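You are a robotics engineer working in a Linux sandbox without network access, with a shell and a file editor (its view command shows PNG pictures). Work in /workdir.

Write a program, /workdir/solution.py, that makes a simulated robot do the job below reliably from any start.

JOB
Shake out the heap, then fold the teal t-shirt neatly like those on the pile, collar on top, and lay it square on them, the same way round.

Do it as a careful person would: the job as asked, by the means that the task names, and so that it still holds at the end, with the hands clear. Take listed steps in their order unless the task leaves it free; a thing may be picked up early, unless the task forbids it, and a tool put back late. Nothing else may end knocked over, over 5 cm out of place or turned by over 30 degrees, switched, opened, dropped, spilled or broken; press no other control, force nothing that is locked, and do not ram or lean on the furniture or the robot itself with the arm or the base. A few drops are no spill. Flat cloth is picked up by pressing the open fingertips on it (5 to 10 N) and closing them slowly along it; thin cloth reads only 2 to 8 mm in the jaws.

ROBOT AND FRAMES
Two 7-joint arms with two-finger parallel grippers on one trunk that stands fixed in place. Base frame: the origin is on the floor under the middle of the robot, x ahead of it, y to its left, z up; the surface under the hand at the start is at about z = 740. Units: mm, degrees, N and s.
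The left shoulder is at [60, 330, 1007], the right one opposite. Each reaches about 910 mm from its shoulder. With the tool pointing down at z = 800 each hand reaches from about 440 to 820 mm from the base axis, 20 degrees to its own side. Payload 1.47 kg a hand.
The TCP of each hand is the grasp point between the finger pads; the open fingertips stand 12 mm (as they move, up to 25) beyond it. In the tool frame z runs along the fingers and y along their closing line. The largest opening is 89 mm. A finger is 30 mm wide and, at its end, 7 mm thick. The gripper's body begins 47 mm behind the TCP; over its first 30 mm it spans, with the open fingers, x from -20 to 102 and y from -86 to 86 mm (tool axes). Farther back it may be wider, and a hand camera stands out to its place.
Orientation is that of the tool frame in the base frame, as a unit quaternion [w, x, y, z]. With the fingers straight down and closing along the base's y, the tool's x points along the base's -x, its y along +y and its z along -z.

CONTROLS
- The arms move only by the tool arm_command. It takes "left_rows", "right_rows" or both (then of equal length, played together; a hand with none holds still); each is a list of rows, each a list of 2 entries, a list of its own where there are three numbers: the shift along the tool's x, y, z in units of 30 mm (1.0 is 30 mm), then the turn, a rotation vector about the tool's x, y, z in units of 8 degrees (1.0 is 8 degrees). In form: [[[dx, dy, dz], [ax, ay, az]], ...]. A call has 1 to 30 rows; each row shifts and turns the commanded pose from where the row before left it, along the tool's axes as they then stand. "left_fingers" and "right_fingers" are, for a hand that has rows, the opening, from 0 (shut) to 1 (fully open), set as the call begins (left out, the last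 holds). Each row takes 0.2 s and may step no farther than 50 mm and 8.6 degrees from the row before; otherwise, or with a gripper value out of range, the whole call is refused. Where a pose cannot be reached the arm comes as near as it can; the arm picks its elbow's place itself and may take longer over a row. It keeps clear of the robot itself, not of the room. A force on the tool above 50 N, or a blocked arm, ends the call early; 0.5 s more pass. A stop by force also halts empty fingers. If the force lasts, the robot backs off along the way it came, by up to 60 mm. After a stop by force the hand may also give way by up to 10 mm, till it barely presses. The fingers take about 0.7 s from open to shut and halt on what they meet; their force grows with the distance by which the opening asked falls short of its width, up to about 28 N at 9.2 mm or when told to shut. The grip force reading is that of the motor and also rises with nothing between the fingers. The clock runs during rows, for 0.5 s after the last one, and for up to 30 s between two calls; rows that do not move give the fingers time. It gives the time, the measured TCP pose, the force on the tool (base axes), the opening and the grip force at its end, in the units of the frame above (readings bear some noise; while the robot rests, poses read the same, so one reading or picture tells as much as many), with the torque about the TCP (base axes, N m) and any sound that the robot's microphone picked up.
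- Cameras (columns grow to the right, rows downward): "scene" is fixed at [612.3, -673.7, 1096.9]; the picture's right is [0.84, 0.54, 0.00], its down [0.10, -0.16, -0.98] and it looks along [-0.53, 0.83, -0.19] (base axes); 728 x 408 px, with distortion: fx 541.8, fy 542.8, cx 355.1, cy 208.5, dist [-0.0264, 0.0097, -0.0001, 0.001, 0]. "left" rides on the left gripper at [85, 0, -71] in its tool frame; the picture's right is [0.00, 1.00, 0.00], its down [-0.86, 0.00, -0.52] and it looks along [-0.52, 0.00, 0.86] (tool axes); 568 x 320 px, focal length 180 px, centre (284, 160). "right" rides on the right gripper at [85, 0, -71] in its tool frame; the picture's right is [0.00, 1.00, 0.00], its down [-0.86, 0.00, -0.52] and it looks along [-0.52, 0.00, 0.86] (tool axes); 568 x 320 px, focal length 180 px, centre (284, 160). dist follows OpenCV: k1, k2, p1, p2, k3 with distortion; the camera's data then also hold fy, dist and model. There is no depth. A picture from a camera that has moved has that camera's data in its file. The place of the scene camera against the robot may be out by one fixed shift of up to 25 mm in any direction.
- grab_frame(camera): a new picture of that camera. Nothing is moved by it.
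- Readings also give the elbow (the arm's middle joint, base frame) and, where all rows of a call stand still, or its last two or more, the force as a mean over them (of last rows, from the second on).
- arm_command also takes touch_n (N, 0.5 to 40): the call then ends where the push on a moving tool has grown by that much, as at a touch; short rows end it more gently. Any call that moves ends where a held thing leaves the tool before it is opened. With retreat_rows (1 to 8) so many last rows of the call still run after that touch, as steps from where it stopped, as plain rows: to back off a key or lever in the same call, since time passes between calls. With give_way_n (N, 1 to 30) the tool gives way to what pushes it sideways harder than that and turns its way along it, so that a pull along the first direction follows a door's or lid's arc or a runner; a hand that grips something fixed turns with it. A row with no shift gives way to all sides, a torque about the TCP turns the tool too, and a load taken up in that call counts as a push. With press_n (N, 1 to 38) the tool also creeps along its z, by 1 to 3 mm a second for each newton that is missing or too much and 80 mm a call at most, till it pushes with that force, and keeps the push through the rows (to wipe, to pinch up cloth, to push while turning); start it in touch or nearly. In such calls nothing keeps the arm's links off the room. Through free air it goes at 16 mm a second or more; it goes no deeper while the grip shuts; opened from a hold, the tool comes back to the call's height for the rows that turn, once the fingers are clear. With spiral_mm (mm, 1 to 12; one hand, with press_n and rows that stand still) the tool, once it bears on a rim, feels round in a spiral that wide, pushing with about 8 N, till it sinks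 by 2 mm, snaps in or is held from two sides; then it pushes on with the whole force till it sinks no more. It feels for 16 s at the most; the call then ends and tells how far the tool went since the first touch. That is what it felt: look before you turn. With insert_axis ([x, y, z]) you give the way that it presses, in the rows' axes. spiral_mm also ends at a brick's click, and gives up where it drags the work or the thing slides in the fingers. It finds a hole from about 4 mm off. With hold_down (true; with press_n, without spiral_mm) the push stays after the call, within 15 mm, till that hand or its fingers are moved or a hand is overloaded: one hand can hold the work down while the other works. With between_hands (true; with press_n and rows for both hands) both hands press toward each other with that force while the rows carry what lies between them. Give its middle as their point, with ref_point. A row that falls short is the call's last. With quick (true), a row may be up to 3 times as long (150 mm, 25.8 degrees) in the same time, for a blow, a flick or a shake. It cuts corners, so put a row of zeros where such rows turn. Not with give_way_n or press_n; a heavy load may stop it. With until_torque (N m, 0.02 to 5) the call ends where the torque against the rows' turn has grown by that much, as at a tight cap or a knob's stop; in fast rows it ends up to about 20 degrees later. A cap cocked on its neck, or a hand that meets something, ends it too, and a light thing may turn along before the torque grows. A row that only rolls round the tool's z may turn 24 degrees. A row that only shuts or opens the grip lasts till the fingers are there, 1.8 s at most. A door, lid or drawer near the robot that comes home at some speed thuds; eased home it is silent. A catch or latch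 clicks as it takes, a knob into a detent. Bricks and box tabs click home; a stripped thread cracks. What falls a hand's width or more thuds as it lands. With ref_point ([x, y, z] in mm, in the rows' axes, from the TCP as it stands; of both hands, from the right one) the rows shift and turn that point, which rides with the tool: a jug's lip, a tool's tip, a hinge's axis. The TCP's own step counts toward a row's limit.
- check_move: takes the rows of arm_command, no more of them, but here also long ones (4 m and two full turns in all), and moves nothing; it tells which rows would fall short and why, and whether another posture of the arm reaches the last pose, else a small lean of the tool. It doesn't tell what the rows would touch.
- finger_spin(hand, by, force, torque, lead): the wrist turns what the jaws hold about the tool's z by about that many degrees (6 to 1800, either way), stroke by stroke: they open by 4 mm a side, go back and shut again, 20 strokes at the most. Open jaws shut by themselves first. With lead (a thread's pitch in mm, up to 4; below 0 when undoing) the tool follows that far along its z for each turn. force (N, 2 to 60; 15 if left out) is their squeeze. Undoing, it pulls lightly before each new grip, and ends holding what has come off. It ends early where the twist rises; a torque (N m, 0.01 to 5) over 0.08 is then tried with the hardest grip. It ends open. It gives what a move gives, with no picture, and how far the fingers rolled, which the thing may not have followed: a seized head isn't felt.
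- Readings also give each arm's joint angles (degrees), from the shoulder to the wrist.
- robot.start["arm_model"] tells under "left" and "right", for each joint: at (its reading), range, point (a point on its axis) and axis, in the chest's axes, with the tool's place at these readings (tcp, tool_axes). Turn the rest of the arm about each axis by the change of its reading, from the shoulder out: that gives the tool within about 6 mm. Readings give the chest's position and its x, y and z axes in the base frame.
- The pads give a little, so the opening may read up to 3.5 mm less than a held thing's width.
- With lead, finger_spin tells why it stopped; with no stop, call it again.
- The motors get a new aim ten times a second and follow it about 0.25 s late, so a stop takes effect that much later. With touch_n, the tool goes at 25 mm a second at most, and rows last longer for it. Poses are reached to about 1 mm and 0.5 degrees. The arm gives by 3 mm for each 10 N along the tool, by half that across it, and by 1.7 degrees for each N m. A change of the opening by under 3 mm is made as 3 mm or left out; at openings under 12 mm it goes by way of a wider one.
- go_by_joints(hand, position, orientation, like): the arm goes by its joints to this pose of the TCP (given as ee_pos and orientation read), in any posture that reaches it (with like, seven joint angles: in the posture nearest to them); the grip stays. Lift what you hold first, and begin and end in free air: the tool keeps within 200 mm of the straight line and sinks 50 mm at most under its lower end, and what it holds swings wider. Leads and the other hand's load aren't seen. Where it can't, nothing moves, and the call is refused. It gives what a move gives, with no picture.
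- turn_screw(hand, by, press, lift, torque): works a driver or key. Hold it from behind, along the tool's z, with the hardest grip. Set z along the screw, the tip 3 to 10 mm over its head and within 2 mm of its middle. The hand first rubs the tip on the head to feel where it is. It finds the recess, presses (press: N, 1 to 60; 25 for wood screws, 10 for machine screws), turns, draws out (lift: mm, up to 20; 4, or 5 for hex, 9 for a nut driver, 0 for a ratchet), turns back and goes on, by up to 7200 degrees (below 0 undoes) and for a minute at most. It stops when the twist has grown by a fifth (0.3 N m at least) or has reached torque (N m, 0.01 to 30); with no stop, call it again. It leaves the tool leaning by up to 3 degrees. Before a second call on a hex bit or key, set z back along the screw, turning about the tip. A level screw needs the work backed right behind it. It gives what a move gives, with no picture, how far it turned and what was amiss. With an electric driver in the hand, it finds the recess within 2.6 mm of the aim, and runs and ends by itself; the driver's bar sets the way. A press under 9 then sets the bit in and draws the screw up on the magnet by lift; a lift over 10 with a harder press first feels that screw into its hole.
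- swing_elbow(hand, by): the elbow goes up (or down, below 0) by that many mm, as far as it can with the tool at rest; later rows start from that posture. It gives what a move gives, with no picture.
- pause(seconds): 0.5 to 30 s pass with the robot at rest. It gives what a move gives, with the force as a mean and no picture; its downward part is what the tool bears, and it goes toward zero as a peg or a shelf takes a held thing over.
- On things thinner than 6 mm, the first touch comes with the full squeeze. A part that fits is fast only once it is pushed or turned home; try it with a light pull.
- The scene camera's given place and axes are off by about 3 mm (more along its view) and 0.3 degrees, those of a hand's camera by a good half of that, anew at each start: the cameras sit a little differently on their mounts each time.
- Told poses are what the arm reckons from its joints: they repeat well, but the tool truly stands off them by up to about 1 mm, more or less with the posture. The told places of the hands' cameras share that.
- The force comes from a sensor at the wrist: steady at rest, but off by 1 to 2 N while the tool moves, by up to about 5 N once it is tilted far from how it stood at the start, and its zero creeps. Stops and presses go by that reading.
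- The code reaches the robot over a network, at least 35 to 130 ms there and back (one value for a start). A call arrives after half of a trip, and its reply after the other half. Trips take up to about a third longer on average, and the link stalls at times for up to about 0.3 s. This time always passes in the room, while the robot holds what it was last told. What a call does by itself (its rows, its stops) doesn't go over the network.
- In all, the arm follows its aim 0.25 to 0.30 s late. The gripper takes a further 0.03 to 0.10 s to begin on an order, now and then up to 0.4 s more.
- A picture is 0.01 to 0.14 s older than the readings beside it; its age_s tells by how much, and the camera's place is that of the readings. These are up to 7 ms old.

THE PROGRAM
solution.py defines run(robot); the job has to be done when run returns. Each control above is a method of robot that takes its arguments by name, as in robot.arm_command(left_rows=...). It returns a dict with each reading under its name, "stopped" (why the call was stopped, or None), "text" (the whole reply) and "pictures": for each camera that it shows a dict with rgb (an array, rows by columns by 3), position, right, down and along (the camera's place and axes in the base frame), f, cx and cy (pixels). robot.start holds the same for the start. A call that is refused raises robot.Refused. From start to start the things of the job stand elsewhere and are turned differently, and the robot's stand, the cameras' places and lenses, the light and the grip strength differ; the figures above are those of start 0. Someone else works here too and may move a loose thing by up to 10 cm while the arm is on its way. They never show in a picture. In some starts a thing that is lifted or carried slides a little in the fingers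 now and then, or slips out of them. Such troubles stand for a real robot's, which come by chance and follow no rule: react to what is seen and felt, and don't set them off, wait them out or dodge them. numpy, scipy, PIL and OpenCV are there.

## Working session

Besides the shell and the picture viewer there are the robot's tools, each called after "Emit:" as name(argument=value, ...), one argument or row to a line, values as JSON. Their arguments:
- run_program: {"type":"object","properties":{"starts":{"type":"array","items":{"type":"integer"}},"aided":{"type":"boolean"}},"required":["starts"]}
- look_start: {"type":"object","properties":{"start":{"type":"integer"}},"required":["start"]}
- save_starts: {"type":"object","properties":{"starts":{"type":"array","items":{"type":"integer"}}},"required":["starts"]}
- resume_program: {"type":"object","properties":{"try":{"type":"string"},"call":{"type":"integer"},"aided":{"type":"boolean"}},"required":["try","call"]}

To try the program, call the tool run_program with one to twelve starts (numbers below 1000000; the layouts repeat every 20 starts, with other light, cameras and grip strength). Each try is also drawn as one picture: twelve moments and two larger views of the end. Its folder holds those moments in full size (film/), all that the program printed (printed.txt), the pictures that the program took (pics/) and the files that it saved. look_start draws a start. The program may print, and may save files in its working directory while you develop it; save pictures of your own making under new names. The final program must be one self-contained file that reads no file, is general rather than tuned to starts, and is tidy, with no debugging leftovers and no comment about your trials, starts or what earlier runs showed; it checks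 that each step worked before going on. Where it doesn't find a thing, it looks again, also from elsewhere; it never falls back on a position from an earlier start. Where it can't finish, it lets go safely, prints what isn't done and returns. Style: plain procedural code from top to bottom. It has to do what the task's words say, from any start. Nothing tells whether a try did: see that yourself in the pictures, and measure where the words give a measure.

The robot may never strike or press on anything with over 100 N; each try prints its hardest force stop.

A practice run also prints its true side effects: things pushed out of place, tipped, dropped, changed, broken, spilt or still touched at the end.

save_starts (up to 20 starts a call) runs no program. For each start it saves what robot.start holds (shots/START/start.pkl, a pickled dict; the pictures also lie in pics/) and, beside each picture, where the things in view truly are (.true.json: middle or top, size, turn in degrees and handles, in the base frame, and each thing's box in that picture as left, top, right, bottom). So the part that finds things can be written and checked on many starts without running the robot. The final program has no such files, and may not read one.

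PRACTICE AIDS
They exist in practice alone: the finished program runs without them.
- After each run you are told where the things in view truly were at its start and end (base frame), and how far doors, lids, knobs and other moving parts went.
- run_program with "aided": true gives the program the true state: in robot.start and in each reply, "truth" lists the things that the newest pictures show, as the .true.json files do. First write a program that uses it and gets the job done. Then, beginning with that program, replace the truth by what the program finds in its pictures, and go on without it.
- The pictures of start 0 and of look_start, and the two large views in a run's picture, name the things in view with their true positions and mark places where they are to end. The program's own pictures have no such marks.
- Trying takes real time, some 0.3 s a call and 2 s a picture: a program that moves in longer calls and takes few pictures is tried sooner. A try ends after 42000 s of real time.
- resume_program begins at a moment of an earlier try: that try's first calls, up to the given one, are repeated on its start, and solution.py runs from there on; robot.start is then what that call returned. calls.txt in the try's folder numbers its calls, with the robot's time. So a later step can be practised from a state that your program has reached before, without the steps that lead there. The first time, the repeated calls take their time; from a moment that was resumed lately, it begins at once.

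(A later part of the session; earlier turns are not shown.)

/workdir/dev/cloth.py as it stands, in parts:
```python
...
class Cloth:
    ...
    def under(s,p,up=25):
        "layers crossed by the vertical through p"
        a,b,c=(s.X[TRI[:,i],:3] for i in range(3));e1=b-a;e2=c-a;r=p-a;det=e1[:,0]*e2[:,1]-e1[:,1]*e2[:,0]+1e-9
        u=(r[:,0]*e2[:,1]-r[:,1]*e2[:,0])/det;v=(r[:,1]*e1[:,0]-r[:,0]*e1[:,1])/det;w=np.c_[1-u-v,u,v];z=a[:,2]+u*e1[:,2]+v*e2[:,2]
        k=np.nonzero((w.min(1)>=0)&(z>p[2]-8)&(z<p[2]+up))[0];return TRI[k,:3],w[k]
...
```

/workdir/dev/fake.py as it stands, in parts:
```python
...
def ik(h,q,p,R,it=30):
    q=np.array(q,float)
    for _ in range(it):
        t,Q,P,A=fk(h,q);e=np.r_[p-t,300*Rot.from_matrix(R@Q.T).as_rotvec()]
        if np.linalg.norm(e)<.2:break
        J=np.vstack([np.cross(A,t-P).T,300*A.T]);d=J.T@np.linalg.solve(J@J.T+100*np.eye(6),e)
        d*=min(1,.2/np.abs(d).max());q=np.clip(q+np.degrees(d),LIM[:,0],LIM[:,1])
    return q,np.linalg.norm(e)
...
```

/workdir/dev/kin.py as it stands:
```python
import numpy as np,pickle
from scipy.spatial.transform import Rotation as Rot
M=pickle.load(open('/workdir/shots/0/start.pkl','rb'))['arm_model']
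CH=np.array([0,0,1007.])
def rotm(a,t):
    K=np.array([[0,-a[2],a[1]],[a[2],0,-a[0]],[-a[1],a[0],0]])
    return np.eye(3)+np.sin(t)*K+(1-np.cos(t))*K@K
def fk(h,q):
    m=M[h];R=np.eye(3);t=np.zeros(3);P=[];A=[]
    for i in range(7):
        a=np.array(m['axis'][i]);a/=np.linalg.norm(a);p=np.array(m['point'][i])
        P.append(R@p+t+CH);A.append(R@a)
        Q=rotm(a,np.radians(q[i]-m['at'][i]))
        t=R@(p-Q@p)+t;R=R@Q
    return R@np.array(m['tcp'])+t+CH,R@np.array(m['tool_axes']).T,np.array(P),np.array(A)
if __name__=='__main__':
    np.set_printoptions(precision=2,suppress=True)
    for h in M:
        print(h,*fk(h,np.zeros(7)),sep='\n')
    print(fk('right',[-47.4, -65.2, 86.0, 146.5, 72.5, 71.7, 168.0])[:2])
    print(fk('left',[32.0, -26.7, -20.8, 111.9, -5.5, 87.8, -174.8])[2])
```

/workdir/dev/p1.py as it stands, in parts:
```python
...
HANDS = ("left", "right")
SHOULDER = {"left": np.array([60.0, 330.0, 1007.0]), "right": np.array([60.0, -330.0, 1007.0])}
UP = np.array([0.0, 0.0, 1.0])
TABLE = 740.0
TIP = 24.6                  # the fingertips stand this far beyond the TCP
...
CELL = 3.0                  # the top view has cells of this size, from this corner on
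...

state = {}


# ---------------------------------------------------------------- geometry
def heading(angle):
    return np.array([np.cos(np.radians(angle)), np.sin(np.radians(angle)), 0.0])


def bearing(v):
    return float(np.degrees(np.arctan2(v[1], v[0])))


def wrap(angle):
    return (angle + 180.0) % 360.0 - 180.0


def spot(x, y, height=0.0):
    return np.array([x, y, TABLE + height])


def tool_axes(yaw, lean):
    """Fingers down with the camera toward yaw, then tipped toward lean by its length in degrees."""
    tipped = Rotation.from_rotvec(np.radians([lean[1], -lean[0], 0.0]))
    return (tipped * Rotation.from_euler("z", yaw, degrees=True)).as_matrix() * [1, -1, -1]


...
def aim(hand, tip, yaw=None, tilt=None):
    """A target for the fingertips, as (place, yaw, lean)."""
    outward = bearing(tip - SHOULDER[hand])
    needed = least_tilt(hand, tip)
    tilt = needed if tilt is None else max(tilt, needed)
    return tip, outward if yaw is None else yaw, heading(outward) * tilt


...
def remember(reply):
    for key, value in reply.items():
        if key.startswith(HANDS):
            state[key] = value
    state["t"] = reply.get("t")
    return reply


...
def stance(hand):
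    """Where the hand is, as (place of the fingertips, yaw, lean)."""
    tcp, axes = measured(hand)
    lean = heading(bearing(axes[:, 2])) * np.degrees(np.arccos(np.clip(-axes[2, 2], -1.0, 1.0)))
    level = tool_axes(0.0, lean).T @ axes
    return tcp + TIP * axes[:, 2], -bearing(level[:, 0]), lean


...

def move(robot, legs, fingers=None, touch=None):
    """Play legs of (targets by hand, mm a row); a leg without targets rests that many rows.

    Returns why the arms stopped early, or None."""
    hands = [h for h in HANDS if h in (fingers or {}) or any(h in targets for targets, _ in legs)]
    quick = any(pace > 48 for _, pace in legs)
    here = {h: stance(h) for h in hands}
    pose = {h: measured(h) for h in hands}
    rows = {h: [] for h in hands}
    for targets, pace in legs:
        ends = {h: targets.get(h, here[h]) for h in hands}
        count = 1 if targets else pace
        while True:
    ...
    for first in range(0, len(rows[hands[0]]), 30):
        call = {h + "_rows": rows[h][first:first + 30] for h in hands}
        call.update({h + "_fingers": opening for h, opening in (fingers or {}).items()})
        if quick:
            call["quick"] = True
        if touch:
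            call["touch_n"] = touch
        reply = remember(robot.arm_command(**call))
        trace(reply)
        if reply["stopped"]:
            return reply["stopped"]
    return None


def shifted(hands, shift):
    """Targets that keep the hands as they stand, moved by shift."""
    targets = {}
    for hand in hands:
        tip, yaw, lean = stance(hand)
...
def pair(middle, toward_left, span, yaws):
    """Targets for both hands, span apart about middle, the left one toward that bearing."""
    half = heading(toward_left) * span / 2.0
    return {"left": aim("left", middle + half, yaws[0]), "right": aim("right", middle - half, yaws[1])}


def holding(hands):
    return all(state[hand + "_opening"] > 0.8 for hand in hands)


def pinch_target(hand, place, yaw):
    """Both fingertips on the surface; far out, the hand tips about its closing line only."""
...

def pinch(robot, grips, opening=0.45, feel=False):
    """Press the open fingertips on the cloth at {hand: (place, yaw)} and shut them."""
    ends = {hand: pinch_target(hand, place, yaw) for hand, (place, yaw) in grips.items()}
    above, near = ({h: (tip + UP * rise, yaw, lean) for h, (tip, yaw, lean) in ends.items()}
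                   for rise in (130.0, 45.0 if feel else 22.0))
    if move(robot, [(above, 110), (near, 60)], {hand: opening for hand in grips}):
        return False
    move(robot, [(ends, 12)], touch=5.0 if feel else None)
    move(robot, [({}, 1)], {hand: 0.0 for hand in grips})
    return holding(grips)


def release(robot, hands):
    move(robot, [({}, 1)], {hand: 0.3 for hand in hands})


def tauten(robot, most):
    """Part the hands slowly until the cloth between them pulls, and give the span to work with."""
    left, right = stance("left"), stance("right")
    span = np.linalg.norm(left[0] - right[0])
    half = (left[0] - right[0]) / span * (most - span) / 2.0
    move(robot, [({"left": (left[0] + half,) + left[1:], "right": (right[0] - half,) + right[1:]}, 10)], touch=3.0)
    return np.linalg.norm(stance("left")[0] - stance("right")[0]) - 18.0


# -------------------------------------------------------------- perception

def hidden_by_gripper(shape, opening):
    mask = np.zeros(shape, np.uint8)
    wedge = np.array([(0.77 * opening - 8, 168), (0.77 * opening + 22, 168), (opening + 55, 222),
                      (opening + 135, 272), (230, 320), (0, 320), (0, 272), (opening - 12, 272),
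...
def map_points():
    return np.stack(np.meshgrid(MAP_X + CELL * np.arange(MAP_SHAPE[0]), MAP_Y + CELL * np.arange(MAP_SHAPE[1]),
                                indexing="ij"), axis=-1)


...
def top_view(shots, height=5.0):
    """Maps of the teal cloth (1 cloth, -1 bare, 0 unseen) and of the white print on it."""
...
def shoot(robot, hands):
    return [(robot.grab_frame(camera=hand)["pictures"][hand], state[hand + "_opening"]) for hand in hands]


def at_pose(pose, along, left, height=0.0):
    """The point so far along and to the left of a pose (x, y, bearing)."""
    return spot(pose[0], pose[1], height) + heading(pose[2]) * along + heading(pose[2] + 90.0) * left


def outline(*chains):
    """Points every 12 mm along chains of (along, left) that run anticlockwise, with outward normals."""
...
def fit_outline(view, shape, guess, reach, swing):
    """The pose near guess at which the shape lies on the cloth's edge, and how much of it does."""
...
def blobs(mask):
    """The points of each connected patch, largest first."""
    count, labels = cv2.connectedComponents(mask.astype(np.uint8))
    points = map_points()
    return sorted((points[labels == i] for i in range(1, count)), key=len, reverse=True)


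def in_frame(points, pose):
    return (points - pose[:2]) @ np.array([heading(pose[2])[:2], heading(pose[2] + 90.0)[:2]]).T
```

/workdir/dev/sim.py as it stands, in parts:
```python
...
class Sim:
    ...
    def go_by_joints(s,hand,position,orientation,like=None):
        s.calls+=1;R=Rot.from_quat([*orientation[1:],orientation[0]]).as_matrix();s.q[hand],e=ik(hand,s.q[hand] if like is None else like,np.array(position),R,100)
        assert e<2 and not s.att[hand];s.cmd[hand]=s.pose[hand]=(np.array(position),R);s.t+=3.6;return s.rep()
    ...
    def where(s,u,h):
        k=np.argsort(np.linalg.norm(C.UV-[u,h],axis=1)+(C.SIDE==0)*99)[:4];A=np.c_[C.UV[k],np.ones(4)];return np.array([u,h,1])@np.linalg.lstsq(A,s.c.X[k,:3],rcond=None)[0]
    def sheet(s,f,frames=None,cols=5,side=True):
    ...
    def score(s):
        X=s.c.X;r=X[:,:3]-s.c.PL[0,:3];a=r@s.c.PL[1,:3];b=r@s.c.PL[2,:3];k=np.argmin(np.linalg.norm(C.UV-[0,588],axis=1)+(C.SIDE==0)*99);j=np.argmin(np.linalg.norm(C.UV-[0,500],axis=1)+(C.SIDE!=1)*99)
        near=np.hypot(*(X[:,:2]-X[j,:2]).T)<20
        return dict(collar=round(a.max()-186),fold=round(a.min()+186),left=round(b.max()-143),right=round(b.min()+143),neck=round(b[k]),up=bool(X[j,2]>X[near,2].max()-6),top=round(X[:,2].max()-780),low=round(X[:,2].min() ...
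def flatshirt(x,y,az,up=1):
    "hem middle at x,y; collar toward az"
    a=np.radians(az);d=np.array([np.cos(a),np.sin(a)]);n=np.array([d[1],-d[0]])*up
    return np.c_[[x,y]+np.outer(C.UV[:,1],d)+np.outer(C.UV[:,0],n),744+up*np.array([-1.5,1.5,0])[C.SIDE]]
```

View /workdir/v/a.png

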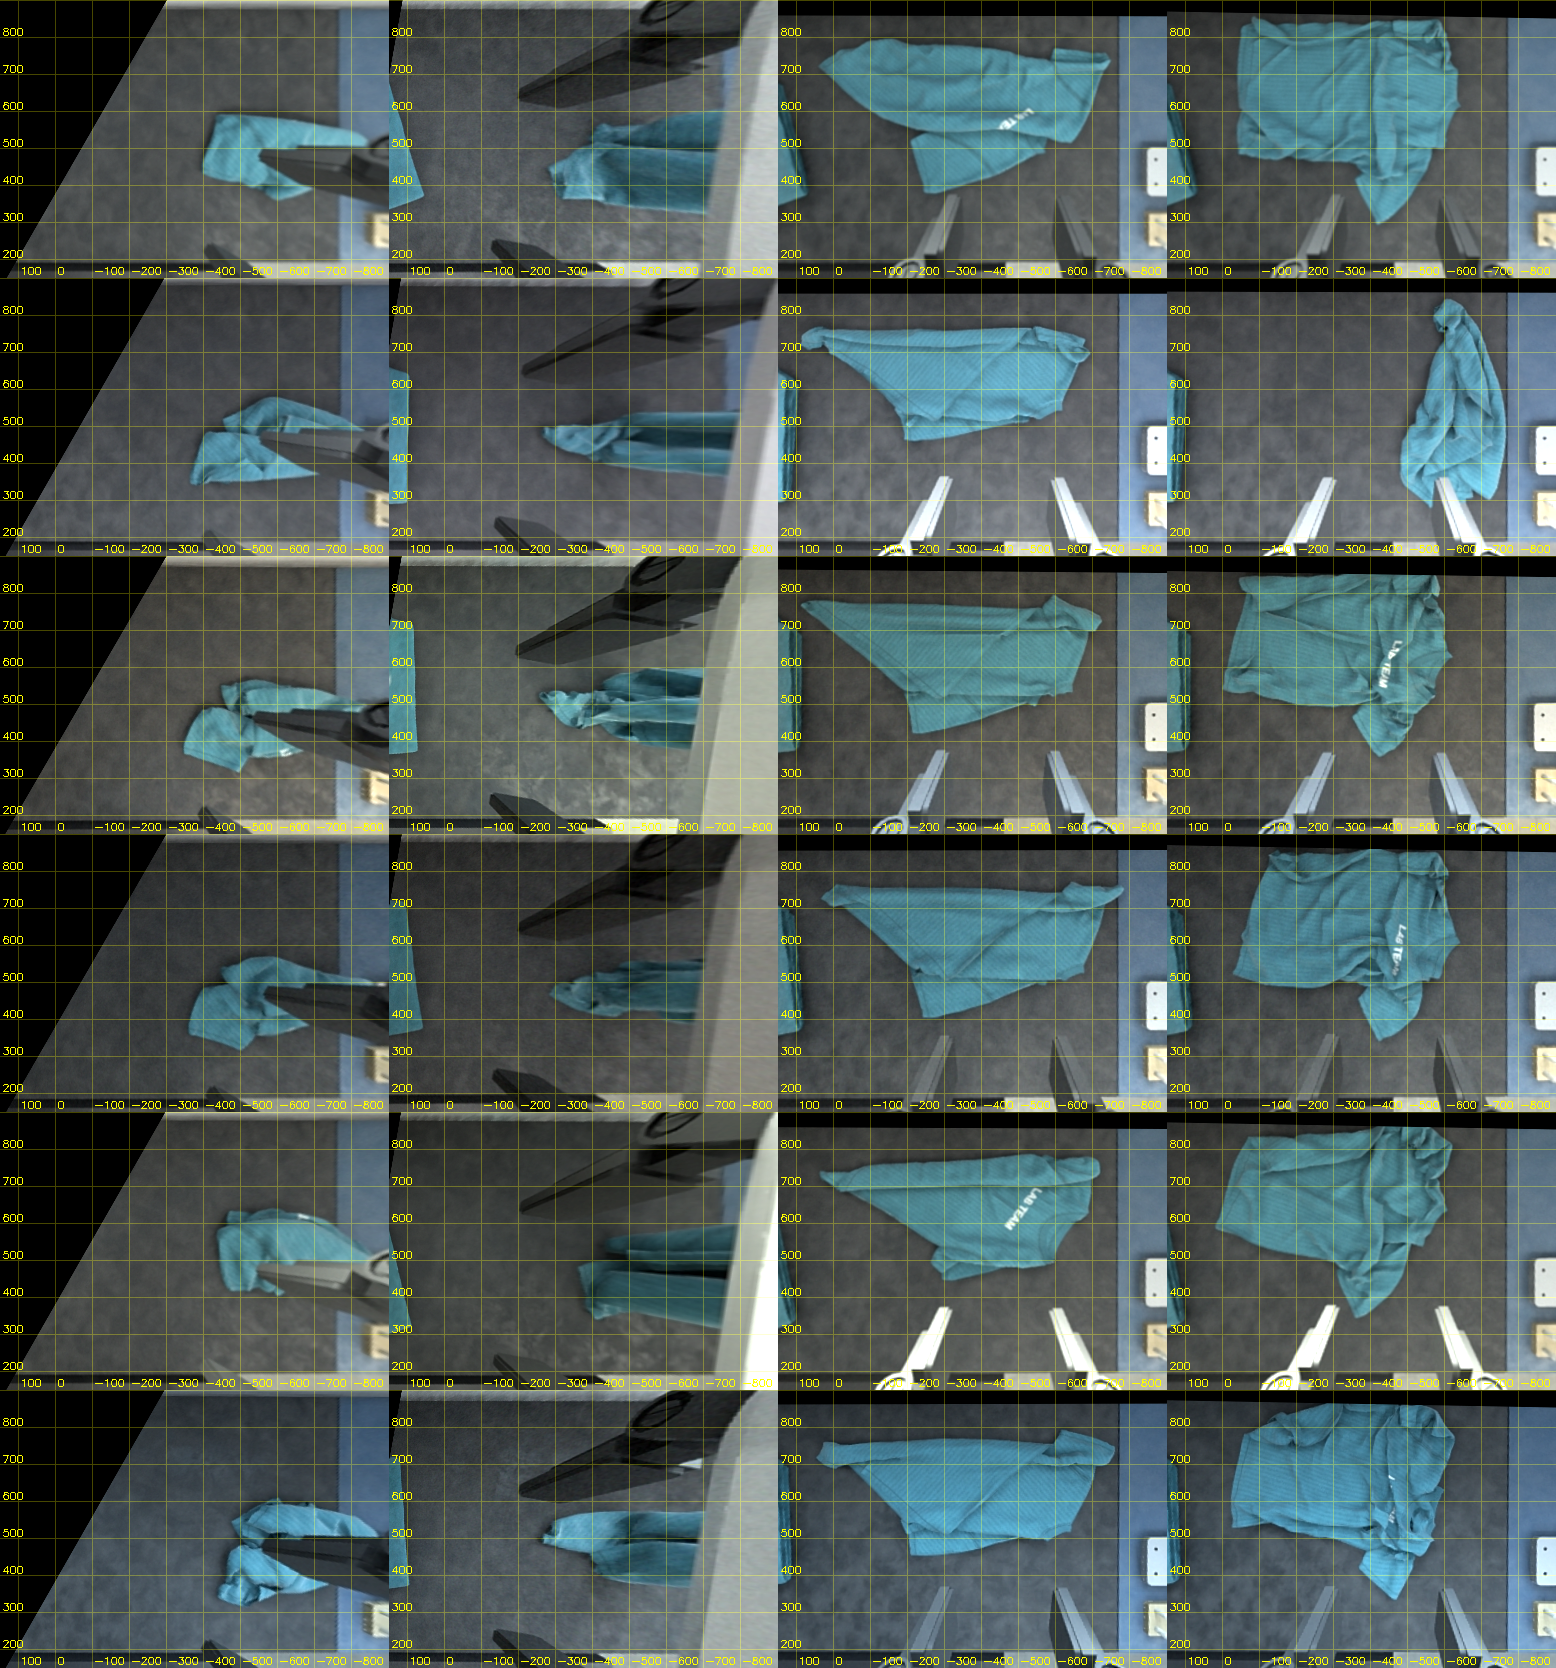

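```bash
cd /workdir; for k in 2 6 10 1; do echo == $k; grep -E "^[0-9]|tip|truth left|down|shut|both|lost|^     [lr]" runs/005_start$k/printed.txt | sed -n '1p;/^tip/,$p' | cut -c1-170 | head -24; done
```

```text
== 2
2 {'op': 0.45, 'press': True, 'dz': 2, 'shake': False}
tip [ 444.48010294 -457.37375123  744.        ]
[down] t=26.2 wall=1175 stop=None
     l [399.8, 230.0, 1150.0] F [-0.2, 0.1, 0.2] op 88.7 J [-91.6, -56.9, 46.5, 101.4, 51.1, 127.3, 35.8] err 0.2
     r [446.1, -457.7, 769.2] F [-0.7, 0.9, 5.7] op 39.5 J [19.9, 13.3, -36.4, 142.1, 17.4, 27.8, -121.1] err 3.1
[shut] t=32.4 wall=1715 stop=None
     l [399.8, 230.0, 1150.0] F [-0.1, 0.0, -0.2] op 88.7 J [-91.6, -56.9, 46.5, 101.4, 51.1, 127.3, 35.8] err 0.2
     r [447.5, -458.1, 770.1] F [0.5, 0.6, 7.4] op 7.2 J [19.9, 13.4, -36.4, 141.7, 16.9, 28.3, -120.8] err 0.0
     l [400.0, 230.1, 1150.0] F [0.8, 0.2, -0.1] op 88.7 J [-91.6, -56.9, 46.5, 101.4, 51.1, 127.3, 35.8] err 0.1
     r [480.0, -149.0, 1707.6] F [1.3, -0.6, -1.6] op 6.5 J [15.3, -5.4, 6.8, 53.3, 1.9, 32.3, -0.8] err 2.6
   truth left [[485.0, -209.0, 969.0], [417.0, -167.0, 1176.0], [467.0, -98.0, 1704.0], [515.0, -58.0, 1216.0]] neck [498.0, -85.0, 1595.0] open 0.06 top 1746.0
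     l [399.7, 230.0, 1150.1] F [0.2, 0.6, 0.5] op 88.7 J [-91.5, -56.9, 46.5, 101.4, 51.1, 127.3, 35.8] err 0.3
     r [477.3, -479.8, 1348.3] F [0.5, 0.1, 0.3] op 6.5 J [-4.8, -31.4, -9.0, 105.8, -10.2, 55.5, 6.7] err 3.2
     l [479.9, 40.0, 1021.6] F [0.2, 0.2, -0.1] op 88.7 J [-89.1, -77.7, 61.3, 94.0, 74.0, 117.1, 69.7] err 1.6
     r [478.5, -479.5, 1347.5] F [1.2, -0.3, -0.3] op 6.5 J [-4.9, -31.2, -8.8, 105.7, -10.3, 55.7, 7.0] err 3.0
   truth left [[416.0, -355.0, 742.0], [449.0, -421.0, 804.0], [540.0, -443.0, 1311.0], [537.0, -486.0, 830.0]] neck [522.0, -453.0, 1206.0] open 0.07 top 1366.0
tip [358.95549576  32.69889951 744.        ]
[down] t=44.4 wall=2176 stop=None
     l [359.2, 32.6, 766.7] F [0.0, -0.1, 0.0] op 40.5 J [-56.0, -67.5, 96.8, 132.3, 77.2, 70.3, 40.4] err 0.3
     r [478.5, -479.5, 1347.5] F [1.2, -0.2, -0.4] op 6.5 J [-4.9, -31.2, -8.8, 105.6, -10.3, 55.7, 7.0] err 3.0
[shut] t=46.2 wall=2233 stop=None
     l [359.3, 32.6, 764.2] F [-2.9, 1.3, 7.2] op 0.0 J [-56.2, -67.6, 97.2, 132.3, 77.4, 70.1, 40.3] err 0.0
     r [478.3, -479.5, 1347.6] F [1.6, -0.4, -0.5] op 6.5 J [-4.9, -31.2, -8.8, 105.6, -10.3, 55.7, 7.0] err 3.0
[both up] t=49.5 wall=2346 stop=None
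== 6
6 {'op': 0.45, 'press': True, 'dz': 2, 'shake': False}
tip [ 412.48530425 -379.63114922  744.        ]
[down] t=26.6 wall=1025 stop=None
     l [400.2, 230.1, 1149.9] F [0.0, -0.1, -0.1] op 88.7 J [-91.8, -57.2, 46.4, 101.3, 51.1, 127.5, 35.4] err 0.2
     r [413.3, -379.6, 767.1] F [-0.4, 0.1, 0.8] op 40.1 J [24.9, 4.5, -31.8, 152.3, 5.7, 24.1, -102.0] err 1.0
[shut] t=32.8 wall=1464 stop=None
     l [400.0, 230.0, 1150.0] F [-0.2, -0.3, 0.0] op 88.7 J [-91.8, -57.2, 46.4, 101.3, 51.1, 127.5, 35.5] err 0.0
     r [414.9, -379.4, 767.1] F [-1.3, -0.5, 6.7] op 4.0 J [24.7, 4.6, -31.7, 152.4, 6.4, 23.5, -102.5] err 0.0
     l [400.1, 229.9, 1150.0] F [-0.3, -0.3, -0.1] op 88.7 J [-91.8, -57.2, 46.4, 101.3, 51.1, 127.5, 35.5] err 0.1
     r [483.0, -148.6, 1706.3] F [-0.3, 0.1, -1.5] op 3.6 J [13.8, -5.0, 7.9, 52.8, 3.3, 32.6, -1.8] err 5.0
   truth left [[512.0, -61.0, 928.0], [508.0, -188.0, 1156.0], [495.0, -141.0, 1724.0], [522.0, -184.0, 1023.0]] neck [417.0, -125.0, 1369.0] open 0.07 top 1735.0
     l [400.1, 229.9, 1150.0] F [-0.1, -0.4, 0.1] op 88.7 J [-91.8, -57.1, 46.4, 101.3, 51.1, 127.5, 35.5] err 0.1
     r [482.7, -478.0, 1346.7] F [-0.2, -0.1, -1.2] op 3.6 J [-6.7, -30.6, -7.6, 105.5, -8.8, 55.2, 5.8] err 4.7
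     l [479.5, 39.5, 1019.3] F [-0.2, -0.3, 0.0] op 88.7 J [-89.3, -78.3, 61.1, 93.9, 74.3, 117.5, 69.7] err 1.0
     r [482.6, -478.0, 1347.8] F [-0.3, -0.3, -1.1] op 3.6 J [-6.6, -30.5, -7.6, 105.3, -8.8, 55.2, 5.7] err 3.9
   truth left [[441.0, -220.0, 755.0], [499.0, -522.0, 787.0], [505.0, -485.0, 1347.0], [531.0, -405.0, 741.0]] neck [415.0, -491.0, 987.0] open 0.12 top 1355.0
tip [nan nan nan]
== 10
10 {'op': 0.6, 'press': True, 'dz': 2, 'shake': False}
tip [ 411.9607925  -451.69971158  744.        ]
[down] t=27.1 wall=1138 stop=None
     l [400.3, 230.0, 1150.0] F [0.2, -0.2, 0.0] op 88.8 J [-91.6, -57.1, 46.3, 101.5, 51.2, 127.4, 35.6] err 0.3
     r [412.3, -451.7, 766.7] F [-0.3, 0.0, 0.5] op 52.8 J [21.3, 8.0, -38.5, 149.1, 11.8, 24.9, -117.6] err 0.4
[shut] t=30.1 wall=1397 stop=None
     l [400.2, 230.0, 1150.0] F [0.1, -0.1, 0.0] op 88.8 J [-91.6, -57.1, 46.4, 101.5, 51.2, 127.4, 35.6] err 0.2
     r [413.7, -452.0, 767.7] F [-0.7, -0.3, 5.9] op 4.8 J [21.4, 8.0, -38.5, 149.1, 11.3, 24.8, -117.1] err 0.0
     l [400.4, 230.2, 1150.0] F [0.0, -0.4, 0.3] op 88.8 J [-91.6, -57.1, 46.4, 101.5, 51.1, 127.3, 35.7] err 0.4
     r [483.0, -155.1, 1709.2] F [0.0, 0.3, -0.8] op 4.4 J [14.0, -4.8, 7.0, 52.0, 3.9, 32.9, -1.9] err 6.0
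   truth left [[504.0, -200.0, 1001.0], [419.0, -160.0, 1174.0], [495.0, -151.0, 1736.0], [586.0, -119.0, 1403.0]] neck [557.0, -146.0, 1661.0] open 0.06 top 1746.0
     l [400.3, 230.0, 1150.0] F [0.3, -0.3, -0.1] op 88.8 J [-91.6, -57.1, 46.4, 101.5, 51.1, 127.3, 35.7] err 0.3
     r [482.3, -482.1, 1348.3] F [-0.4, 0.4, -1.2] op 4.4 J [-7.9, -30.3, -7.4, 105.1, -7.5, 55.2, 5.1] err 3.5
     l [480.2, 40.0, 1019.3] F [0.0, -0.3, 0.3] op 88.8 J [-89.2, -78.2, 61.2, 93.9, 74.2, 117.2, 70.1] err 0.7
     r [482.2, -482.0, 1348.2] F [-0.2, 0.3, -1.0] op 4.4 J [-7.9, -30.3, -7.4, 105.1, -7.5, 55.2, 5.1] err 3.5
   truth left [[452.0, -438.0, 741.0], [420.0, -407.0, 803.0], [510.0, -493.0, 1356.0], [535.0, -455.0, 1020.0]] neck [518.0, -495.0, 1263.0] open 0.06 top 1361.0
tip [nan nan nan]
== 1
1 {'op': 0.6, 'press': False, 'dz': 1, 'shake': True}
tip [ 391.81212456 -385.56455705  744.        ]
[down] t=29.1 wall=1352 stop=None
     l [399.9, 229.9, 1150.2] F [0.4, 0.2, -0.1] op 88.8 J [-91.5, -56.9, 46.5, 101.3, 50.9, 127.3, 35.6] err 0.2
     r [392.9, -385.7, 766.3] F [0.2, -0.2, 2.3] op 53.1 J [24.0, 1.3, -33.1, 156.1, 2.0, 23.0, -101.0] err 1.3
[shut] t=31.6 wall=1517 stop=None
     l [399.7, 230.0, 1150.3] F [0.1, 0.3, -0.1] op 88.8 J [-91.5, -56.9, 46.5, 101.3, 50.9, 127.3, 35.6] err 0.4
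     r [393.9, -385.9, 768.5] F [-0.8, 0.4, 8.0] op 5.0 J [23.9, 0.8, -33.2, 156.2, 0.9, 23.0, -100.0] err 3.6
     l [399.9, 229.8, 1150.2] F [0.2, 0.2, 0.0] op 88.8 J [-91.5, -56.8, 46.6, 101.3, 50.9, 127.3, 35.6] err 0.3
     r [479.9, -150.5, 1710.2] F [0.7, -0.3, -1.3] op 5.0 J [9.8, -5.1, 11.3, 52.5, 3.2, 32.3, -1.4] err 0.5
   truth left [[476.0, -89.0, 931.0], [512.0, -217.0, 1166.0], [503.0, -141.0, 1733.0], [571.0, -210.0, 1052.0]] neck [558.0, -78.0, 1396.0] open 0.06 top 1739.0
     l [399.8, 229.8, 1150.2] F [0.2, 0.5, -0.2] op 88.8 J [-91.5, -56.8, 46.6, 101.3, 50.9, 127.2, 35.6] err 0.3
     r [480.4, -479.5, 1351.0] F [0.5, -0.1, -1.1] op 4.3 J [-8.5, -30.5, -6.7, 104.8, -7.3, 55.6, 5.1] err 1.2
     l [479.9, 39.8, 1019.7] F [0.1, 0.0, 0.1] op 88.8 J [-89.0, -78.3, 61.1, 94.4, 74.4, 117.2, 69.8] err 0.4
     r [480.2, -479.8, 1350.9] F [0.3, -0.3, -1.1] op 4.3 J [-8.5, -30.5, -6.7, 104.8, -7.3, 55.6, 5.1] err 0.9
   truth left [[498.0, -259.0, 754.0], [413.0, -513.0, 800.0], [512.0, -492.0, 1348.0], [454.0, -544.0, 741.0]] neck [548.0, -459.0, 1006.0] open 0.1 top 1355.0
tip [ 472.66904678 -297.65568195  744.        ]
[down] t=46.9 wall=2068 stop=None
     l [472.0, -297.4, 768.6] F [0.0, 0.3, 0.1] op 52.8 J [-97.4, -94.0, 84.0, 51.9, 109.4, 83.8, -55.9] err 0.7
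     r [480.4, -479.5, 1351.0] F [0.5, 0.0, -1.1] op 4.3 J [-8.5, -30.5, -6.7, 104.8, -7.3, 55.6, 5.1] err 1.2
[shut] t=52.9 wall=2271 stop=None
     l [472.4, -297.5, 769.2] F [0.1, 0.3, 1.8] op 6.9 J [-97.4, -94.0, 84.0, 51.9, 109.4, 83.8, -55.9] err 0.6
     r [480.4, -479.5, 1350.9] F [0.4, -0.1, -1.1] op 4.3 J [-8.5, -30.5, -6.7, 104.8, -7.3, 55.6, 5.1] err 1.1
[both up] t=55.4 wall=2362 stop=None
```

```bash
cd /workdir/dev; python - <<'E'
s=open('p1.py').read()
s=s.replace('''state = {}

''','''PILE_HEIGHT = 40.0

state = {}


class Setback(Exception):
    """A step did not work."""


def require(condition, trouble):
    if not condition:
        raise Setback(trouble)

''')
s=s.replace('''def move(robot, legs, fingers=None, touch=None):
    """Play legs of (targets by hand, mm a row); a leg without targets rests that many rows.

    Returns why the arms stopped early, or None."""
''','''def move(robot, legs, fingers=None, touch=None):
    """Play legs of (targets by hand, mm a row); a leg without targets rests that many rows."""
''')
s=s.replace('''        trace(reply)
        if reply["stopped"]:
            return reply["stopped"]
    return None
''','''        if reply["stopped"]:
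            require(touch, reply["stopped"])
            return


def carry(robot, hands, legs, touch=None):
    move(robot, legs, touch=touch)
    require(holding(hands), "the cloth left the fingers")
''')
a=s.index('def pinch(robot');b=s.index('# -------------------------------------------------------------- perception')
s=s[:a]+'''def pinch(robot, grips, opening=0.45, feel=False):
    """Press the open fingertips on the cloth at {hand: (place, yaw)} and shut them; wider after a miss."""
    ends = {hand: pinch_target(hand, place, yaw) for hand, (place, yaw) in grips.items()}
    for width, rises in ((opening, (130.0, 22.0)), (0.75, (50.0, 22.0))):
        above, near = ({h: (tip + UP * (rise + 25.0 * feel), yaw, lean) for h, (tip, yaw, lean) in ends.items()}
                       for rise in rises)
        move(robot, [(above, 110), (near, 60)], {hand: width for hand in ends})
        move(robot, [(ends, 12)], touch=6.0 if feel else None)
        move(robot, [({}, 1)], {hand: 0.0 for hand in ends})
        ends = {hand: end for hand, end in ends.items() if not holding([hand])}
        if not ends:
            return
    raise Setback("the fingers caught no cloth")


def release(robot, hands):
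    move(robot, [({}, 1)], {hand: 0.3 for hand in hands})


def tauten(robot, most):
    """Part the hands slowly until the cloth between them pulls, and give the span to work with."""
    left, right = stance("left"), stance("right")
    span = np.linalg.norm(left[0] - right[0])
    half = (left[0] - right[0]) / span * (most - span) / 2.0
    apart = {"left": (left[0] + half,) + left[1:], "right": (right[0] - half,) + right[1:]}
    carry(robot, HANDS, [(apart, 10)], touch=3.0)
    return np.linalg.norm(stance("left")[0] - stance("right")[0]) - 18.0


'''+s[b:]
s=s.replace('''    return all(state[hand + "_opening"] > 0.8 for hand in hands)''','''    return all(0.8 < state[hand + "_opening"] < 22.0 for hand in hands)''')
open('p1.py','w').write(s)
s=open('fake.py').read()
s=s.replace('''    for _ in range(it):
        t,Q,P,A=fk(h,q);e=np.r_[p-t,300*Rot.from_matrix(R@Q.T).as_rotvec()]
        if np.linalg.norm(e)<.2:break
        J=np.vstack([np.cross(A,t-P).T,300*A.T]);d=J.T@np.linalg.solve(J@J.T+100*np.eye(6),e)
''','''    for i in range(it):
        t,Q,P,A=fk(h,q);e=np.r_[p-t,300*Rot.from_matrix(R@Q.T).as_rotvec()]
        if np.linalg.norm(e)<.2 and i:break
        J=np.vstack([np.cross(A,t-P).T,300*A.T]);d=J.T@np.linalg.solve(J@J.T+100*np.eye(6),e)
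        if i==0:n=np.linalg.svd(J)[2][-1];d+=n*np.clip(-.15*n@np.radians(q*[0,0,1,0,.3,0,0]),-.05,.05)
''')
open('fake.py','w').write(s)
E
cat > p2.py <<'E'


def end_of(patch, direction, inset=28.0):
    """A place just inside the end of the patch that lies farthest in that direction."""
    depth = patch @ direction[:2]
    end = patch[depth > depth.max() - 6.0].mean(axis=0)
    inward = patch[np.linalg.norm(patch - end, axis=1) < 2.2 * inset].mean(axis=0) - end
    return spot(*(end + inward / max(np.linalg.norm(inward), 1e-6) * inset))


# ----------------------------------------------------------------- looking

PILE_LENGTH, PILE_WIDTH = 372.0, 286.0
PILE_SHAPE = outline([(160, 77), (136, 137), (-184, 137), (-184, -137), (136, -137), (160, -77), (138, 0), (160, 77)])


def find_pile(shots):
    """Keep the pose of the pile's top shirt, heading toward its collar, whenever it is seen well."""
    view, _ = top_view(shots, PILE_HEIGHT)
    if "pile" in state:
        fits = [fit_outline(view, PILE_SHAPE, state["pile"], 120.0, 24.0)]
    else:
        wide = cv2.distanceTransform((view > 0).astype(np.uint8), cv2.DIST_L2, 5) * CELL > 105.0
        fits = [fit_outline(view, PILE_SHAPE, (*patch.mean(axis=0), turn), 90.0, 87.0)
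                for patch in blobs(wide)[:3] for turn in (0.0, 180.0)]
    pose, match = max(fits, key=lambda fit: fit[1], default=(None, 0.0))
    note("pile", pose, match)
    if match > 0.45:
        state["pile"] = np.array([pose[0], pose[1], wrap(pose[2])])


def shirt_view(shots):
    """Maps of the loose shirt and its print, with the pile blanked out."""
    view, white = top_view(shots)
    local = np.abs(in_frame(map_points(), state["pile"]))
    on_pile = (local[..., 0] < PILE_LENGTH / 2 + 45) & (local[..., 1] < PILE_WIDTH / 2 + 35)
    view = np.where(on_pile, np.minimum(view, 0), view)
    return view, white & (view > 0)


def shirt_patch(view):
    patches = blobs(view > 0)
    require(patches and len(patches[0]) > 300, "the shirt is not in sight")
    return patches[0]


def lookout(hand):
    return aim(hand, spot(440, 190, 470), 0.0, 15.0) if hand == "left" else aim(hand, spot(460, -330, 485), 0.0, 17.0)


def raise_hands(robot, targets):
    """Draw empty hands straight up off the cloth, then go to the targets and open wide."""
    move(robot, [(shifted(targets, UP * 90.0), 60)])
    move(robot, [(targets, 120)], {hand: 1.0 for hand in targets})


def survey(robot):
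    """Map the table with both hand cameras."""
    raise_hands(robot, {hand: lookout(hand) for hand in HANDS})
    shots = shoot(robot, HANDS)
    find_pile(shots[:1])
    return shirt_view(shots)


def look_from_left(robot):
    """Map the shirt with the left camera while the right hand holds it."""
    return shirt_patch(shirt_view(shoot(robot, ["left"]))[0])


# ------------------------------------------------------------- shaking out

def loose_end(patch):
    """The part of the heap that sticks out most where the right hand can pinch it."""
    middle = patch.mean(axis=0)
    ends = []
    for angle in range(0, 360, 15):
        place = end_of(patch, heading(angle))
        if 215 < np.linalg.norm((place - SHOULDER["right"])[:2]) < 790 and place[0] > 140:
            ends.append((np.linalg.norm(place[:2] - middle), place[0], place[1]))
    return spot(*max(ends)[1:]) if ends else spot(*middle)


def hang_and_trail(robot):
    """Shake the shirt from the right hand and trail it onto the table; gives the corner that hung lowest."""
    top = aim("right", spot(470, -110, 900))
    dip = (top[0] - UP * 125.0,) + top[1:]
    legs = [(shifted(["right"], UP * 120.0), 60), ({"right": aim("right", spot(470, -250, 520))}, 100), ({"right": top}, 100)]
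    legs += 2 * [({"right": dip}, 140), ({}, 1), ({"right": top}, 140), ({}, 1)]
    carry(robot, ["right"], legs + [({}, 3)])
    note("hang")
    watch = (spot(440, -90, 330), -75.0, heading(-75.0) * 38.0)
    move(robot, [({"right": aim("right", spot(470, -130, 815))}, 60),
                 ({"right": aim("right", spot(470, -720, 230)), "left": watch}, 65)], {"left": 1.0})
    require(holding(["right"]), "the cloth left the fingers")
    return end_of(look_from_left(robot), heading(90.0))


def lay_toward_robot(robot, left_y, span, depth, yaws):
    """Trail the cloth that hangs between the hands onto the table, from the far side to the near one."""
    y = left_y - span / 2.0
    carry(robot, HANDS, [(pair(spot(795, y, depth + 15), 90.0, span, yaws), 70), ({}, 3),
                         (pair(spot(795, y, depth - 15), 90.0, span, yaws), 45),
                         (pair(spot(795 - depth + 90, y, 90), 90.0, span, yaws), 55),
                         (pair(spot(220, y, 40), 90.0, span, yaws), 45),
                         (pair(spot(215, y, 22), 90.0, span - 15.0, yaws), 20)])


def lay_diagonal(robot, corner):
    """Take the corner with the left hand and lay the shirt out between it and the right hand's."""
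    yaws = (-60.0, -45.0)
    pinch(robot, {"left": (corner, yaws[0])})
    carry(robot, HANDS, [(shifted(HANDS, UP * 110.0), 60), (pair(spot(600, -385, 560), 90.0, 660.0, yaws), 90)])
    span = min(tauten(robot, 830.0), 780.0)
    note("span", span)
    lay_toward_robot(robot, 0.0, span, 500.0, yaws)
    release(robot, ["left"])
    raise_hands(robot, {"left": (spot(420, -150, 400), -75.0, heading(-75.0) * 35.0)})
    return look_from_left(robot)


def free_shoulder(patch):
    """The far shoulder of a shirt that lies with a sleeve to the left and a hem corner in the right hand."""
    left_end, held = end_of(patch, heading(105.0))[:2], stance("right")[0][:2]
    local = in_frame(patch, np.array([*held, bearing(left_end - held)])) * [1, -1]
    span = np.linalg.norm(left_end - held)
    sleeve = np.argmax(local[:, 1])
    collar_depth = local[local[:, 0] > span - 125.0, 1].max()
    note("diagonal", span, local[sleeve], collar_depth)
    if not (span > 680 and 0.2 < local[sleeve, 0] / span < 0.5 and local[sleeve, 1] > 250 and collar_depth > 160):
        return None
    ring = patch[np.abs(np.linalg.norm(patch - patch[sleeve], axis=1) - 180.0) < 6.0]
    return spot(*ring[np.argmax(ring @ heading(45.0)[:2])]) - heading(18.0) * 30.0


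def shake_out(robot):
    """Hang the shirt by corner after corner until the hands hold a shoulder and the hem corner below it."""
    if not holding(["right"]):
        pinch(robot, {"right": (loose_end(shirt_patch(survey(robot)[0])), 0.0)}, feel=True)
    corner = hang_and_trail(robot)
    for _ in range(5):
        release(robot, ["right"])
        move(robot, [({"left": lookout("left"), **shifted(["right"], UP * 110.0)}, 110)])
        pinch(robot, {"right": (corner, 75.0)})
        corner = hang_and_trail(robot)
        note("corner", corner)
        if corner[1] < -260.0:
            continue
        patch = lay_diagonal(robot, corner)
        shoulder = free_shoulder(patch)
        if shoulder is not None:
            pinch(robot, {"left": (shoulder, -75.0)})
            return
        corner = end_of(patch, heading(105.0))
    raise Setback("the shirt does not come open")


# ----------------------------------------------------------------- folding

BODY_SHAPE = outline([(0, 150), (0, -228), (380, -228)])
BASE_SHAPE = outline([(90, 228), (0, 228), (0, -228), (90, -228)])
COLLAR_SHAPE = outline([(-37, -190), (0, -80), (-25, 0), (0, 80), (-37, 190)])
FOLDED_LENGTH = 362.0
LAYERS = 0.45
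Z_PATH = [(70.0, 495.0), (-160.0, 275.0), (-90.0, 215.0), (60.0, 90.0), (105.0, 35.0)]


def spread_flat(robot):
    """Lay the shirt flat, collar to the left; gives the pose of its collar and whether the print is up."""
    for _ in range(3):
        yaws = (-60.0, -45.0)
        carry(robot, HANDS, [(shifted(HANDS, UP * 110.0), 60), (pair(spot(620, -385, 590), 90.0, 490.0, yaws), 90)])
        span = tauten(robot, 680.0)
        note("span", span)
        lay_toward_robot(robot, -100.0, span, 540.0, yaws)
        release(robot, HANDS)
        view, white = survey(robot)
        body, body_match = fit_outline(view, BODY_SHAPE, (410.0, -125.0 - span, 90.0), 90.0, 15.0)
        collar, collar_match = fit_outline(view, COLLAR_SHAPE, (*at_pose(body, 655.0, 0.0)[:2], body[2]), 60.0, 12.0)
        note("flat", body, body_match, collar, collar_match, white.sum())
        if min(body_match, collar_match) > 0.6:
            return collar, white.sum() > 30
        require(min(body_match, collar_match) > 0.3, "the shirt does not lie flat")
        corner = end_of(shirt_patch(view), heading(body[2] - 135.0), 35.0)
        pinch(robot, {"left": (at_pose(collar, -72.0, -200.0), -60.0), "right": (corner, -45.0)})
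    raise Setback("the shirt does not lie flat")


def fold_hem_under(robot, collar, face_up):
    """Hang the shirt by both shoulders, lay its lower half down and the upper half over it, print on top."""
    half = 180.0
    turn = wrap(collar[2] - (0.0 if face_up else 180.0))
    side = 1.0 if face_up else -1.0
    places = [at_pose(collar, -66.0, half * side), at_pose(collar, -66.0, -half * side)]
    yaws = np.array([turn - 90.0, turn - 90.0 * side])
    pinch(robot, {hand: (place, yaw) for hand, place, yaw in zip(HANDS, places, yaws)})
    span, depth = 2 * half - 8.0, 585.0
    lower = 654.0 - FOLDED_LENGTH
    fold_x, y = 300.0, -320.0
    hem_x = fold_x + lower
    middle = (places[0] + places[1]) / 2.0
    way = ((middle + [0, -60, 150], 0.0), (middle + [60, -150, 430], 0.5), (spot(hem_x, y, depth + 45), 1.0))
    carry(robot, HANDS, [(pair(place, 90.0 + turn * (1 - done), span, yaws - turn * done), 75) for place, done in way] + [({}, 4)])
    note("hang")
    upper = depth - lower
    path = [spot(hem_x, y, depth), spot(fold_x - 10, y, upper + 10), spot(fold_x + 90, y, upper - 50),
            spot(fold_x + upper - 40, y, 90), spot(fold_x + upper + 5, y, 25)]
    carry(robot, HANDS, [(pair(place, 90.0, span, yaws - turn), 45) for place in path])
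    release(robot, HANDS)
    view, white = survey(robot)
    base, base_match = fit_outline(view, BASE_SHAPE, (fold_x, y, 0.0), 70.0, 12.0)
    collar, collar_match = fit_outline(view, COLLAR_SHAPE, (*at_pose(base, FOLDED_LENGTH, 0.0)[:2], base[2]), 50.0, 9.0)
    note("halved", base, base_match, collar, collar_match, white.sum())
    require(min(base_match, collar_match) > 0.4 and white.sum() > 30, "the first fold is crooked")
    return base, collar


def side_pair(pose, along, left, height, span):
    """Targets on a line along the pose, the left hand toward the collar; both lean away from the wall."""
    far, near = (at_pose(pose, along + side * span / 2.0, left, height) for side in (1, -1))
    tip, yaw, lean = aim("left", far, pose[2])
    return {"left": (tip, yaw, lean + heading(90.0) * np.clip((far[1] - 300.0) * 0.2, 0.0, 25.0)),
            "right": aim("right", near, pose[2] + 180.0, np.clip(near[1] * 0.14, 0.0, 42.0))}


def fold_sides_onto_pile(robot, base, collar):
    """Hang the shirt by its left fold line and lay it on the pile, so that both sides go under."""
    far, near = at_pose(collar, -98.0, 146.0), at_pose(base, 36.0, 146.0)
    axis = bearing(far - near)
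    pinch(robot, {"left": (far, axis), "right": (near, axis + 180.0)}, LAYERS)
    span = np.linalg.norm(far - near)
    line = (*(far + near)[:2] / 2.0, axis)
    pile = state["pile"]
    along = -185.0 + 36.0 + span / 2.0
    carry(robot, HANDS, [(side_pair(line, 0.0, -70.0, 200.0, span), 70), (side_pair(line, 0.0, 0.0, 560.0, span), 70)])
    note("hang")
    carry(robot, HANDS, [(side_pair(pile, along, 70.0, PILE_HEIGHT + 530.0, span), 48), ({}, 5)])
    note("hang")
    carry(robot, HANDS, [(side_pair(pile, along, left, PILE_HEIGHT + height, span), 40) for left, height in Z_PATH])
    note("hang")
    release(robot, HANDS)
    move(robot, [(shifted(HANDS, UP * 80.0), 40), (side_pair(pile, along, -100.0, 250.0, span), 80)])
    move(robot, [({"right": aim("right", spot(380, -120, 300))}, 110)])
    above = at_pose(pile, -30.0, 0.0, 330.0)
    move(robot, [({"right": lookout("right"), "left": (above, pile[2], heading(pile[2]) * 17.0)}, 110)], {hand: 1.0 for hand in HANDS})
    shoot(robot, ["left"])
    note("hang")


# -------------------------------------------------------------------- job

def start_posture(robot):
    for hand, like in zip(HANDS, ([24, 0, 0, 90, 0, 75, 0], [0, 0, 0, 90, 0, 75, 0])):
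        tip, yaw, lean = lookout(hand)
        axes = tool_axes(yaw, lean)
        x, y, z, w = Rotation.from_matrix(axes).as_quat().tolist()
        remember(robot.go_by_joints(hand=hand, position=(tip - TIP * axes[:, 2]).tolist(), orientation=[w, x, y, z], like=like))


def free_left_hand(robot):
    """After a setback: leave the shirt in the right hand, or else on the free part of the table."""
    if holding(["left"]) and not holding(["right"]):
        move(robot, [({"right": aim("right", spot(330, -620, 450))}, 80)])
        move(robot, [({"left": aim("left", spot(450, 50, 750))}, 70), ({"left": aim("left", spot(450, -80, 750))}, 70),
                     ({"left": aim("left", spot(420, -280, 100))}, 70)])
    release(robot, ["left"])
    if holding(["right"]):
        move(robot, [({"right": aim("right", spot(450, -330, max(stance("right")[0][2] - TABLE, 300.0)))}, 80)])
    raise_hands(robot, {"left": lookout("left")})


def run(robot):
    remember(robot.start)
    start_posture(robot)
    find_pile(shoot(robot, ["left"]))
    for _ in range(3):
        try:
            shake_out(robot)
            collar, face_up = spread_flat(robot)
            base, collar = fold_hem_under(robot, collar, face_up)
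            fold_sides_onto_pile(robot, base, collar)
            return
        except Setback as trouble:
            print("Starting over:", trouble)
            free_left_hand(robot)
E
cat > tD.py <<'E'
from sim import *
np.set_printoptions(precision=1,suppress=True)
exec(open('p1.py').read());exec(open('p2.py').read())
def note(*a):
    if a[0]!='hang':print(round(r.t),*a,flush=True)
    if r.t>230:raise SystemExit
for k in map(int,sys.argv[1:]):
    print('=====',k);state.clear();rs=np.random.RandomState(k)
    r=Sim(k,flat=flatshirt(480,-700,90,[1,-1][k%2]))
    try:run(r)
    except SystemExit:pass
    except Exception:
        import traceback;traceback.print_exc()
    print(r.score(),r.t);r.sheet(f'/workdir/v/d{k}.png')
E
(python tD.py 0 > /tmp/o0 2>&1 & python tD.py 1 > /tmp/o1 2>&1; wait); cut -c1-220 /tmp/o0 /tmp/o1
```

```text
===== 0
7 pile [507.7 242.6  18. ] 0.9680116772651672
10 pile [507.7 242.6  18. ] 0.9669715166091919
   pinch right layers [2, 2, 2, 2] uv [-201.   26.]
   pinch right layers [2, 2, 2, 2] uv [331. 535.]
46 corner [ 431.  -200.9  740. ]
   pinch left layers [2, 2, 4, 4] uv [[-240, 60], [-210, 60], [-180, 0], [-180, 30], [-180, 60], [-150, 60]]
   !! call 21 right short 4
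55 span 726.5122874539428
65 diagonal 674.1734161089055 [506.3 398.3] 185.88995771909978
   !! call 30 right pinch layers [3, 1, 2, 0]
   pinch right layers [3, 1, 2, 0] uv [[-180, 0], [-180, 30], [-150, 30], [-120, 30]]
83 corner [ 420.8 -265.1  740. ]
   pinch right layers [4, 2, 2, 2] uv [[270, 540], [270, 570], [300, 510], [300, 540], [330, 510], [330, 540]]
102 corner [ 401.3 -236.8  740. ]
   pinch left layers [2, 2, 2, 4] uv [[-210, 0], [-210, 60], [-180, 0], [-180, 60]]
   !! call 44 right short 4
111 span 703.4038885000119
121 diagonal 665.2810278828249 [455.  398.5] 174.32679050360545
   pinch right layers [2, 2, 3, 1] uv [[-210, 30], [-210, 60], [-180, 60], [-150, 0], [-150, 30]]
140 corner [ 486.6 -227.2  740. ]
   pinch left layers [4, 4, 2, 2] uv [[180, 570], [210, 540], [240, 540], [240, 570], [270, 570]]
   !! call 60 right short 4
148 span 674.6041500346054
158 diagonal 640.6003656304716 [299.2 362.5] 231.5776811348699
   pinch right layers [4, 4, 4, 4] uv [[120, 600], [120, 630], [150, 630], [180, 600], [180, 630], [240, 540], [270, 510], [270, 540], [270, 570], [300, 540]]
177 corner [ 412.4 -284.5  740. ]
Starting over: the shirt does not come open
   pinch right layers [2, 1, 6, 2] uv [[-210, 60], [-180, 0], [-180, 30], [-150, 0], [-150, 60]]
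212 corner [ 298.7 -320.5  740. ]
   pinch right layers [3, 4, 4, 2] uv [[270, 480], [270, 510], [270, 540], [300, 480], [330, 450], [330, 510], [330, 540], [360, 540]]
230 corner [ 468.8 -359.7  740. ]
   pinch right layers [3, 1, 3, 8] uv [[-240, 90], [-210, 60], [-210, 90], [-210, 120], [-180, 30], [-180, 90], [-150, 90], [-120, 30], [0, 0], [120, 0], [120, 30]]
{'collar': -242, 'fold': -70, 'left': -353, 'right': -306, 'neck': -399, 'up': False, 'top': 899, 'low': 248} 244.16000000005116
===== 1
7 pile [486.  238.3   0. ] 0.9538761973381042
10 pile [486.  238.3   0. ] 0.950661838054657
   pinch right layers [2, 2, 2, 2] uv [201.  26.]
   pinch right layers [2, 2, 4, 2] uv [[-360, 540], [-330, 510], [-330, 570], [-300, 540], [-90, 660]]
46 corner [ 484.1 -224.8  740. ]
   pinch left layers [2, 2, 2, 2] uv [140.  27.]
   !! call 21 right short 4
54 span 699.4039544025891
64 diagonal 662.4439132912532 [277.6 343.2] 166.35177207885823
   pinch right layers [4, 3, 3, 6] uv [[60, 0], [90, 0], [120, 0], [120, 30], [150, 30], [180, 30], [180, 60], [210, 30], [210, 60]]
83 corner [ 498.8 -241.6  740. ]
   pinch left layers [4, 4, 4, 4] uv [[-210, 570], [-210, 600], [-180, 600], [-150, 630], [-120, 630], [-120, 660]]
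   !! call 37 right short 4
91 span 664.5045662241619
102 diagonal 626.0059278707131 [343.5 338.6] 210.34750426790052
   pinch right layers [4, 2, 5, 3] uv [[-330, 450], [-330, 480], [-330, 510], [-300, 510], [-300, 540], [-270, 510], [-270, 540], [-270, 570], [-180, 570], [-120, 600], [-90, 630]]
121 corner [ 424.7 -369.   740. ]
   pinch right layers [9, 3, 2, 2] uv [[-90, 30], [-60, 30], [-60, 60], [-30, 30], [0, 30], [180, 30], [210, 30], [210, 60], [240, 30]]
139 corner [ 394.6 -389.8  740. ]
   pinch right layers [2, 2, 2, 2] uv [ 98. 637.]
157 corner [ 449.1 -263.7  740. ]
Starting over: the shirt does not come open
   pinch right layers [2, 2, 2, 2] uv [-202.   23.]
192 corner [ 389.1 -167.6  740. ]
   pinch left layers [2, 2, 4, 4] uv [[300, 510], [300, 540], [330, 480], [360, 510]]
   !! call 80 right short 4
202 span 754.387607207393
212 diagonal 711.1244479053622 [328.9 362.4] 193.7174995253438
   pinch left layers [1, 1, 2, 2] uv [-84. 594.]
222 span 591.4962750119169
   !! call 90 {'left j6': -4} {'left': [70.0, 16.0, 0.0, 130.0, -0.0, 34.0, 11.0], 'right': [-59.0, 5.0, -7.0, 146.0, 1.0, 29.0, -22.0]}
232 pile [486.  238.3   0. ] 0.9490424990653992
{'collar': -61, 'fold': -139, 'left': -400, 'right': -766, 'neck': -344, 'up': False, 'top': 23, 'low': -38} 232.24000000004506
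```

```bash
cd /workdir/v; python -c "
import cv2
a=cv2.imread('d0.png');b=cv2.imread('d1.png');print(a.shape,b.shape);cv2.imwrite('a.png',a[:1200])"
```

```text
(2200, 1600, 3) (2000, 1600, 3)
```

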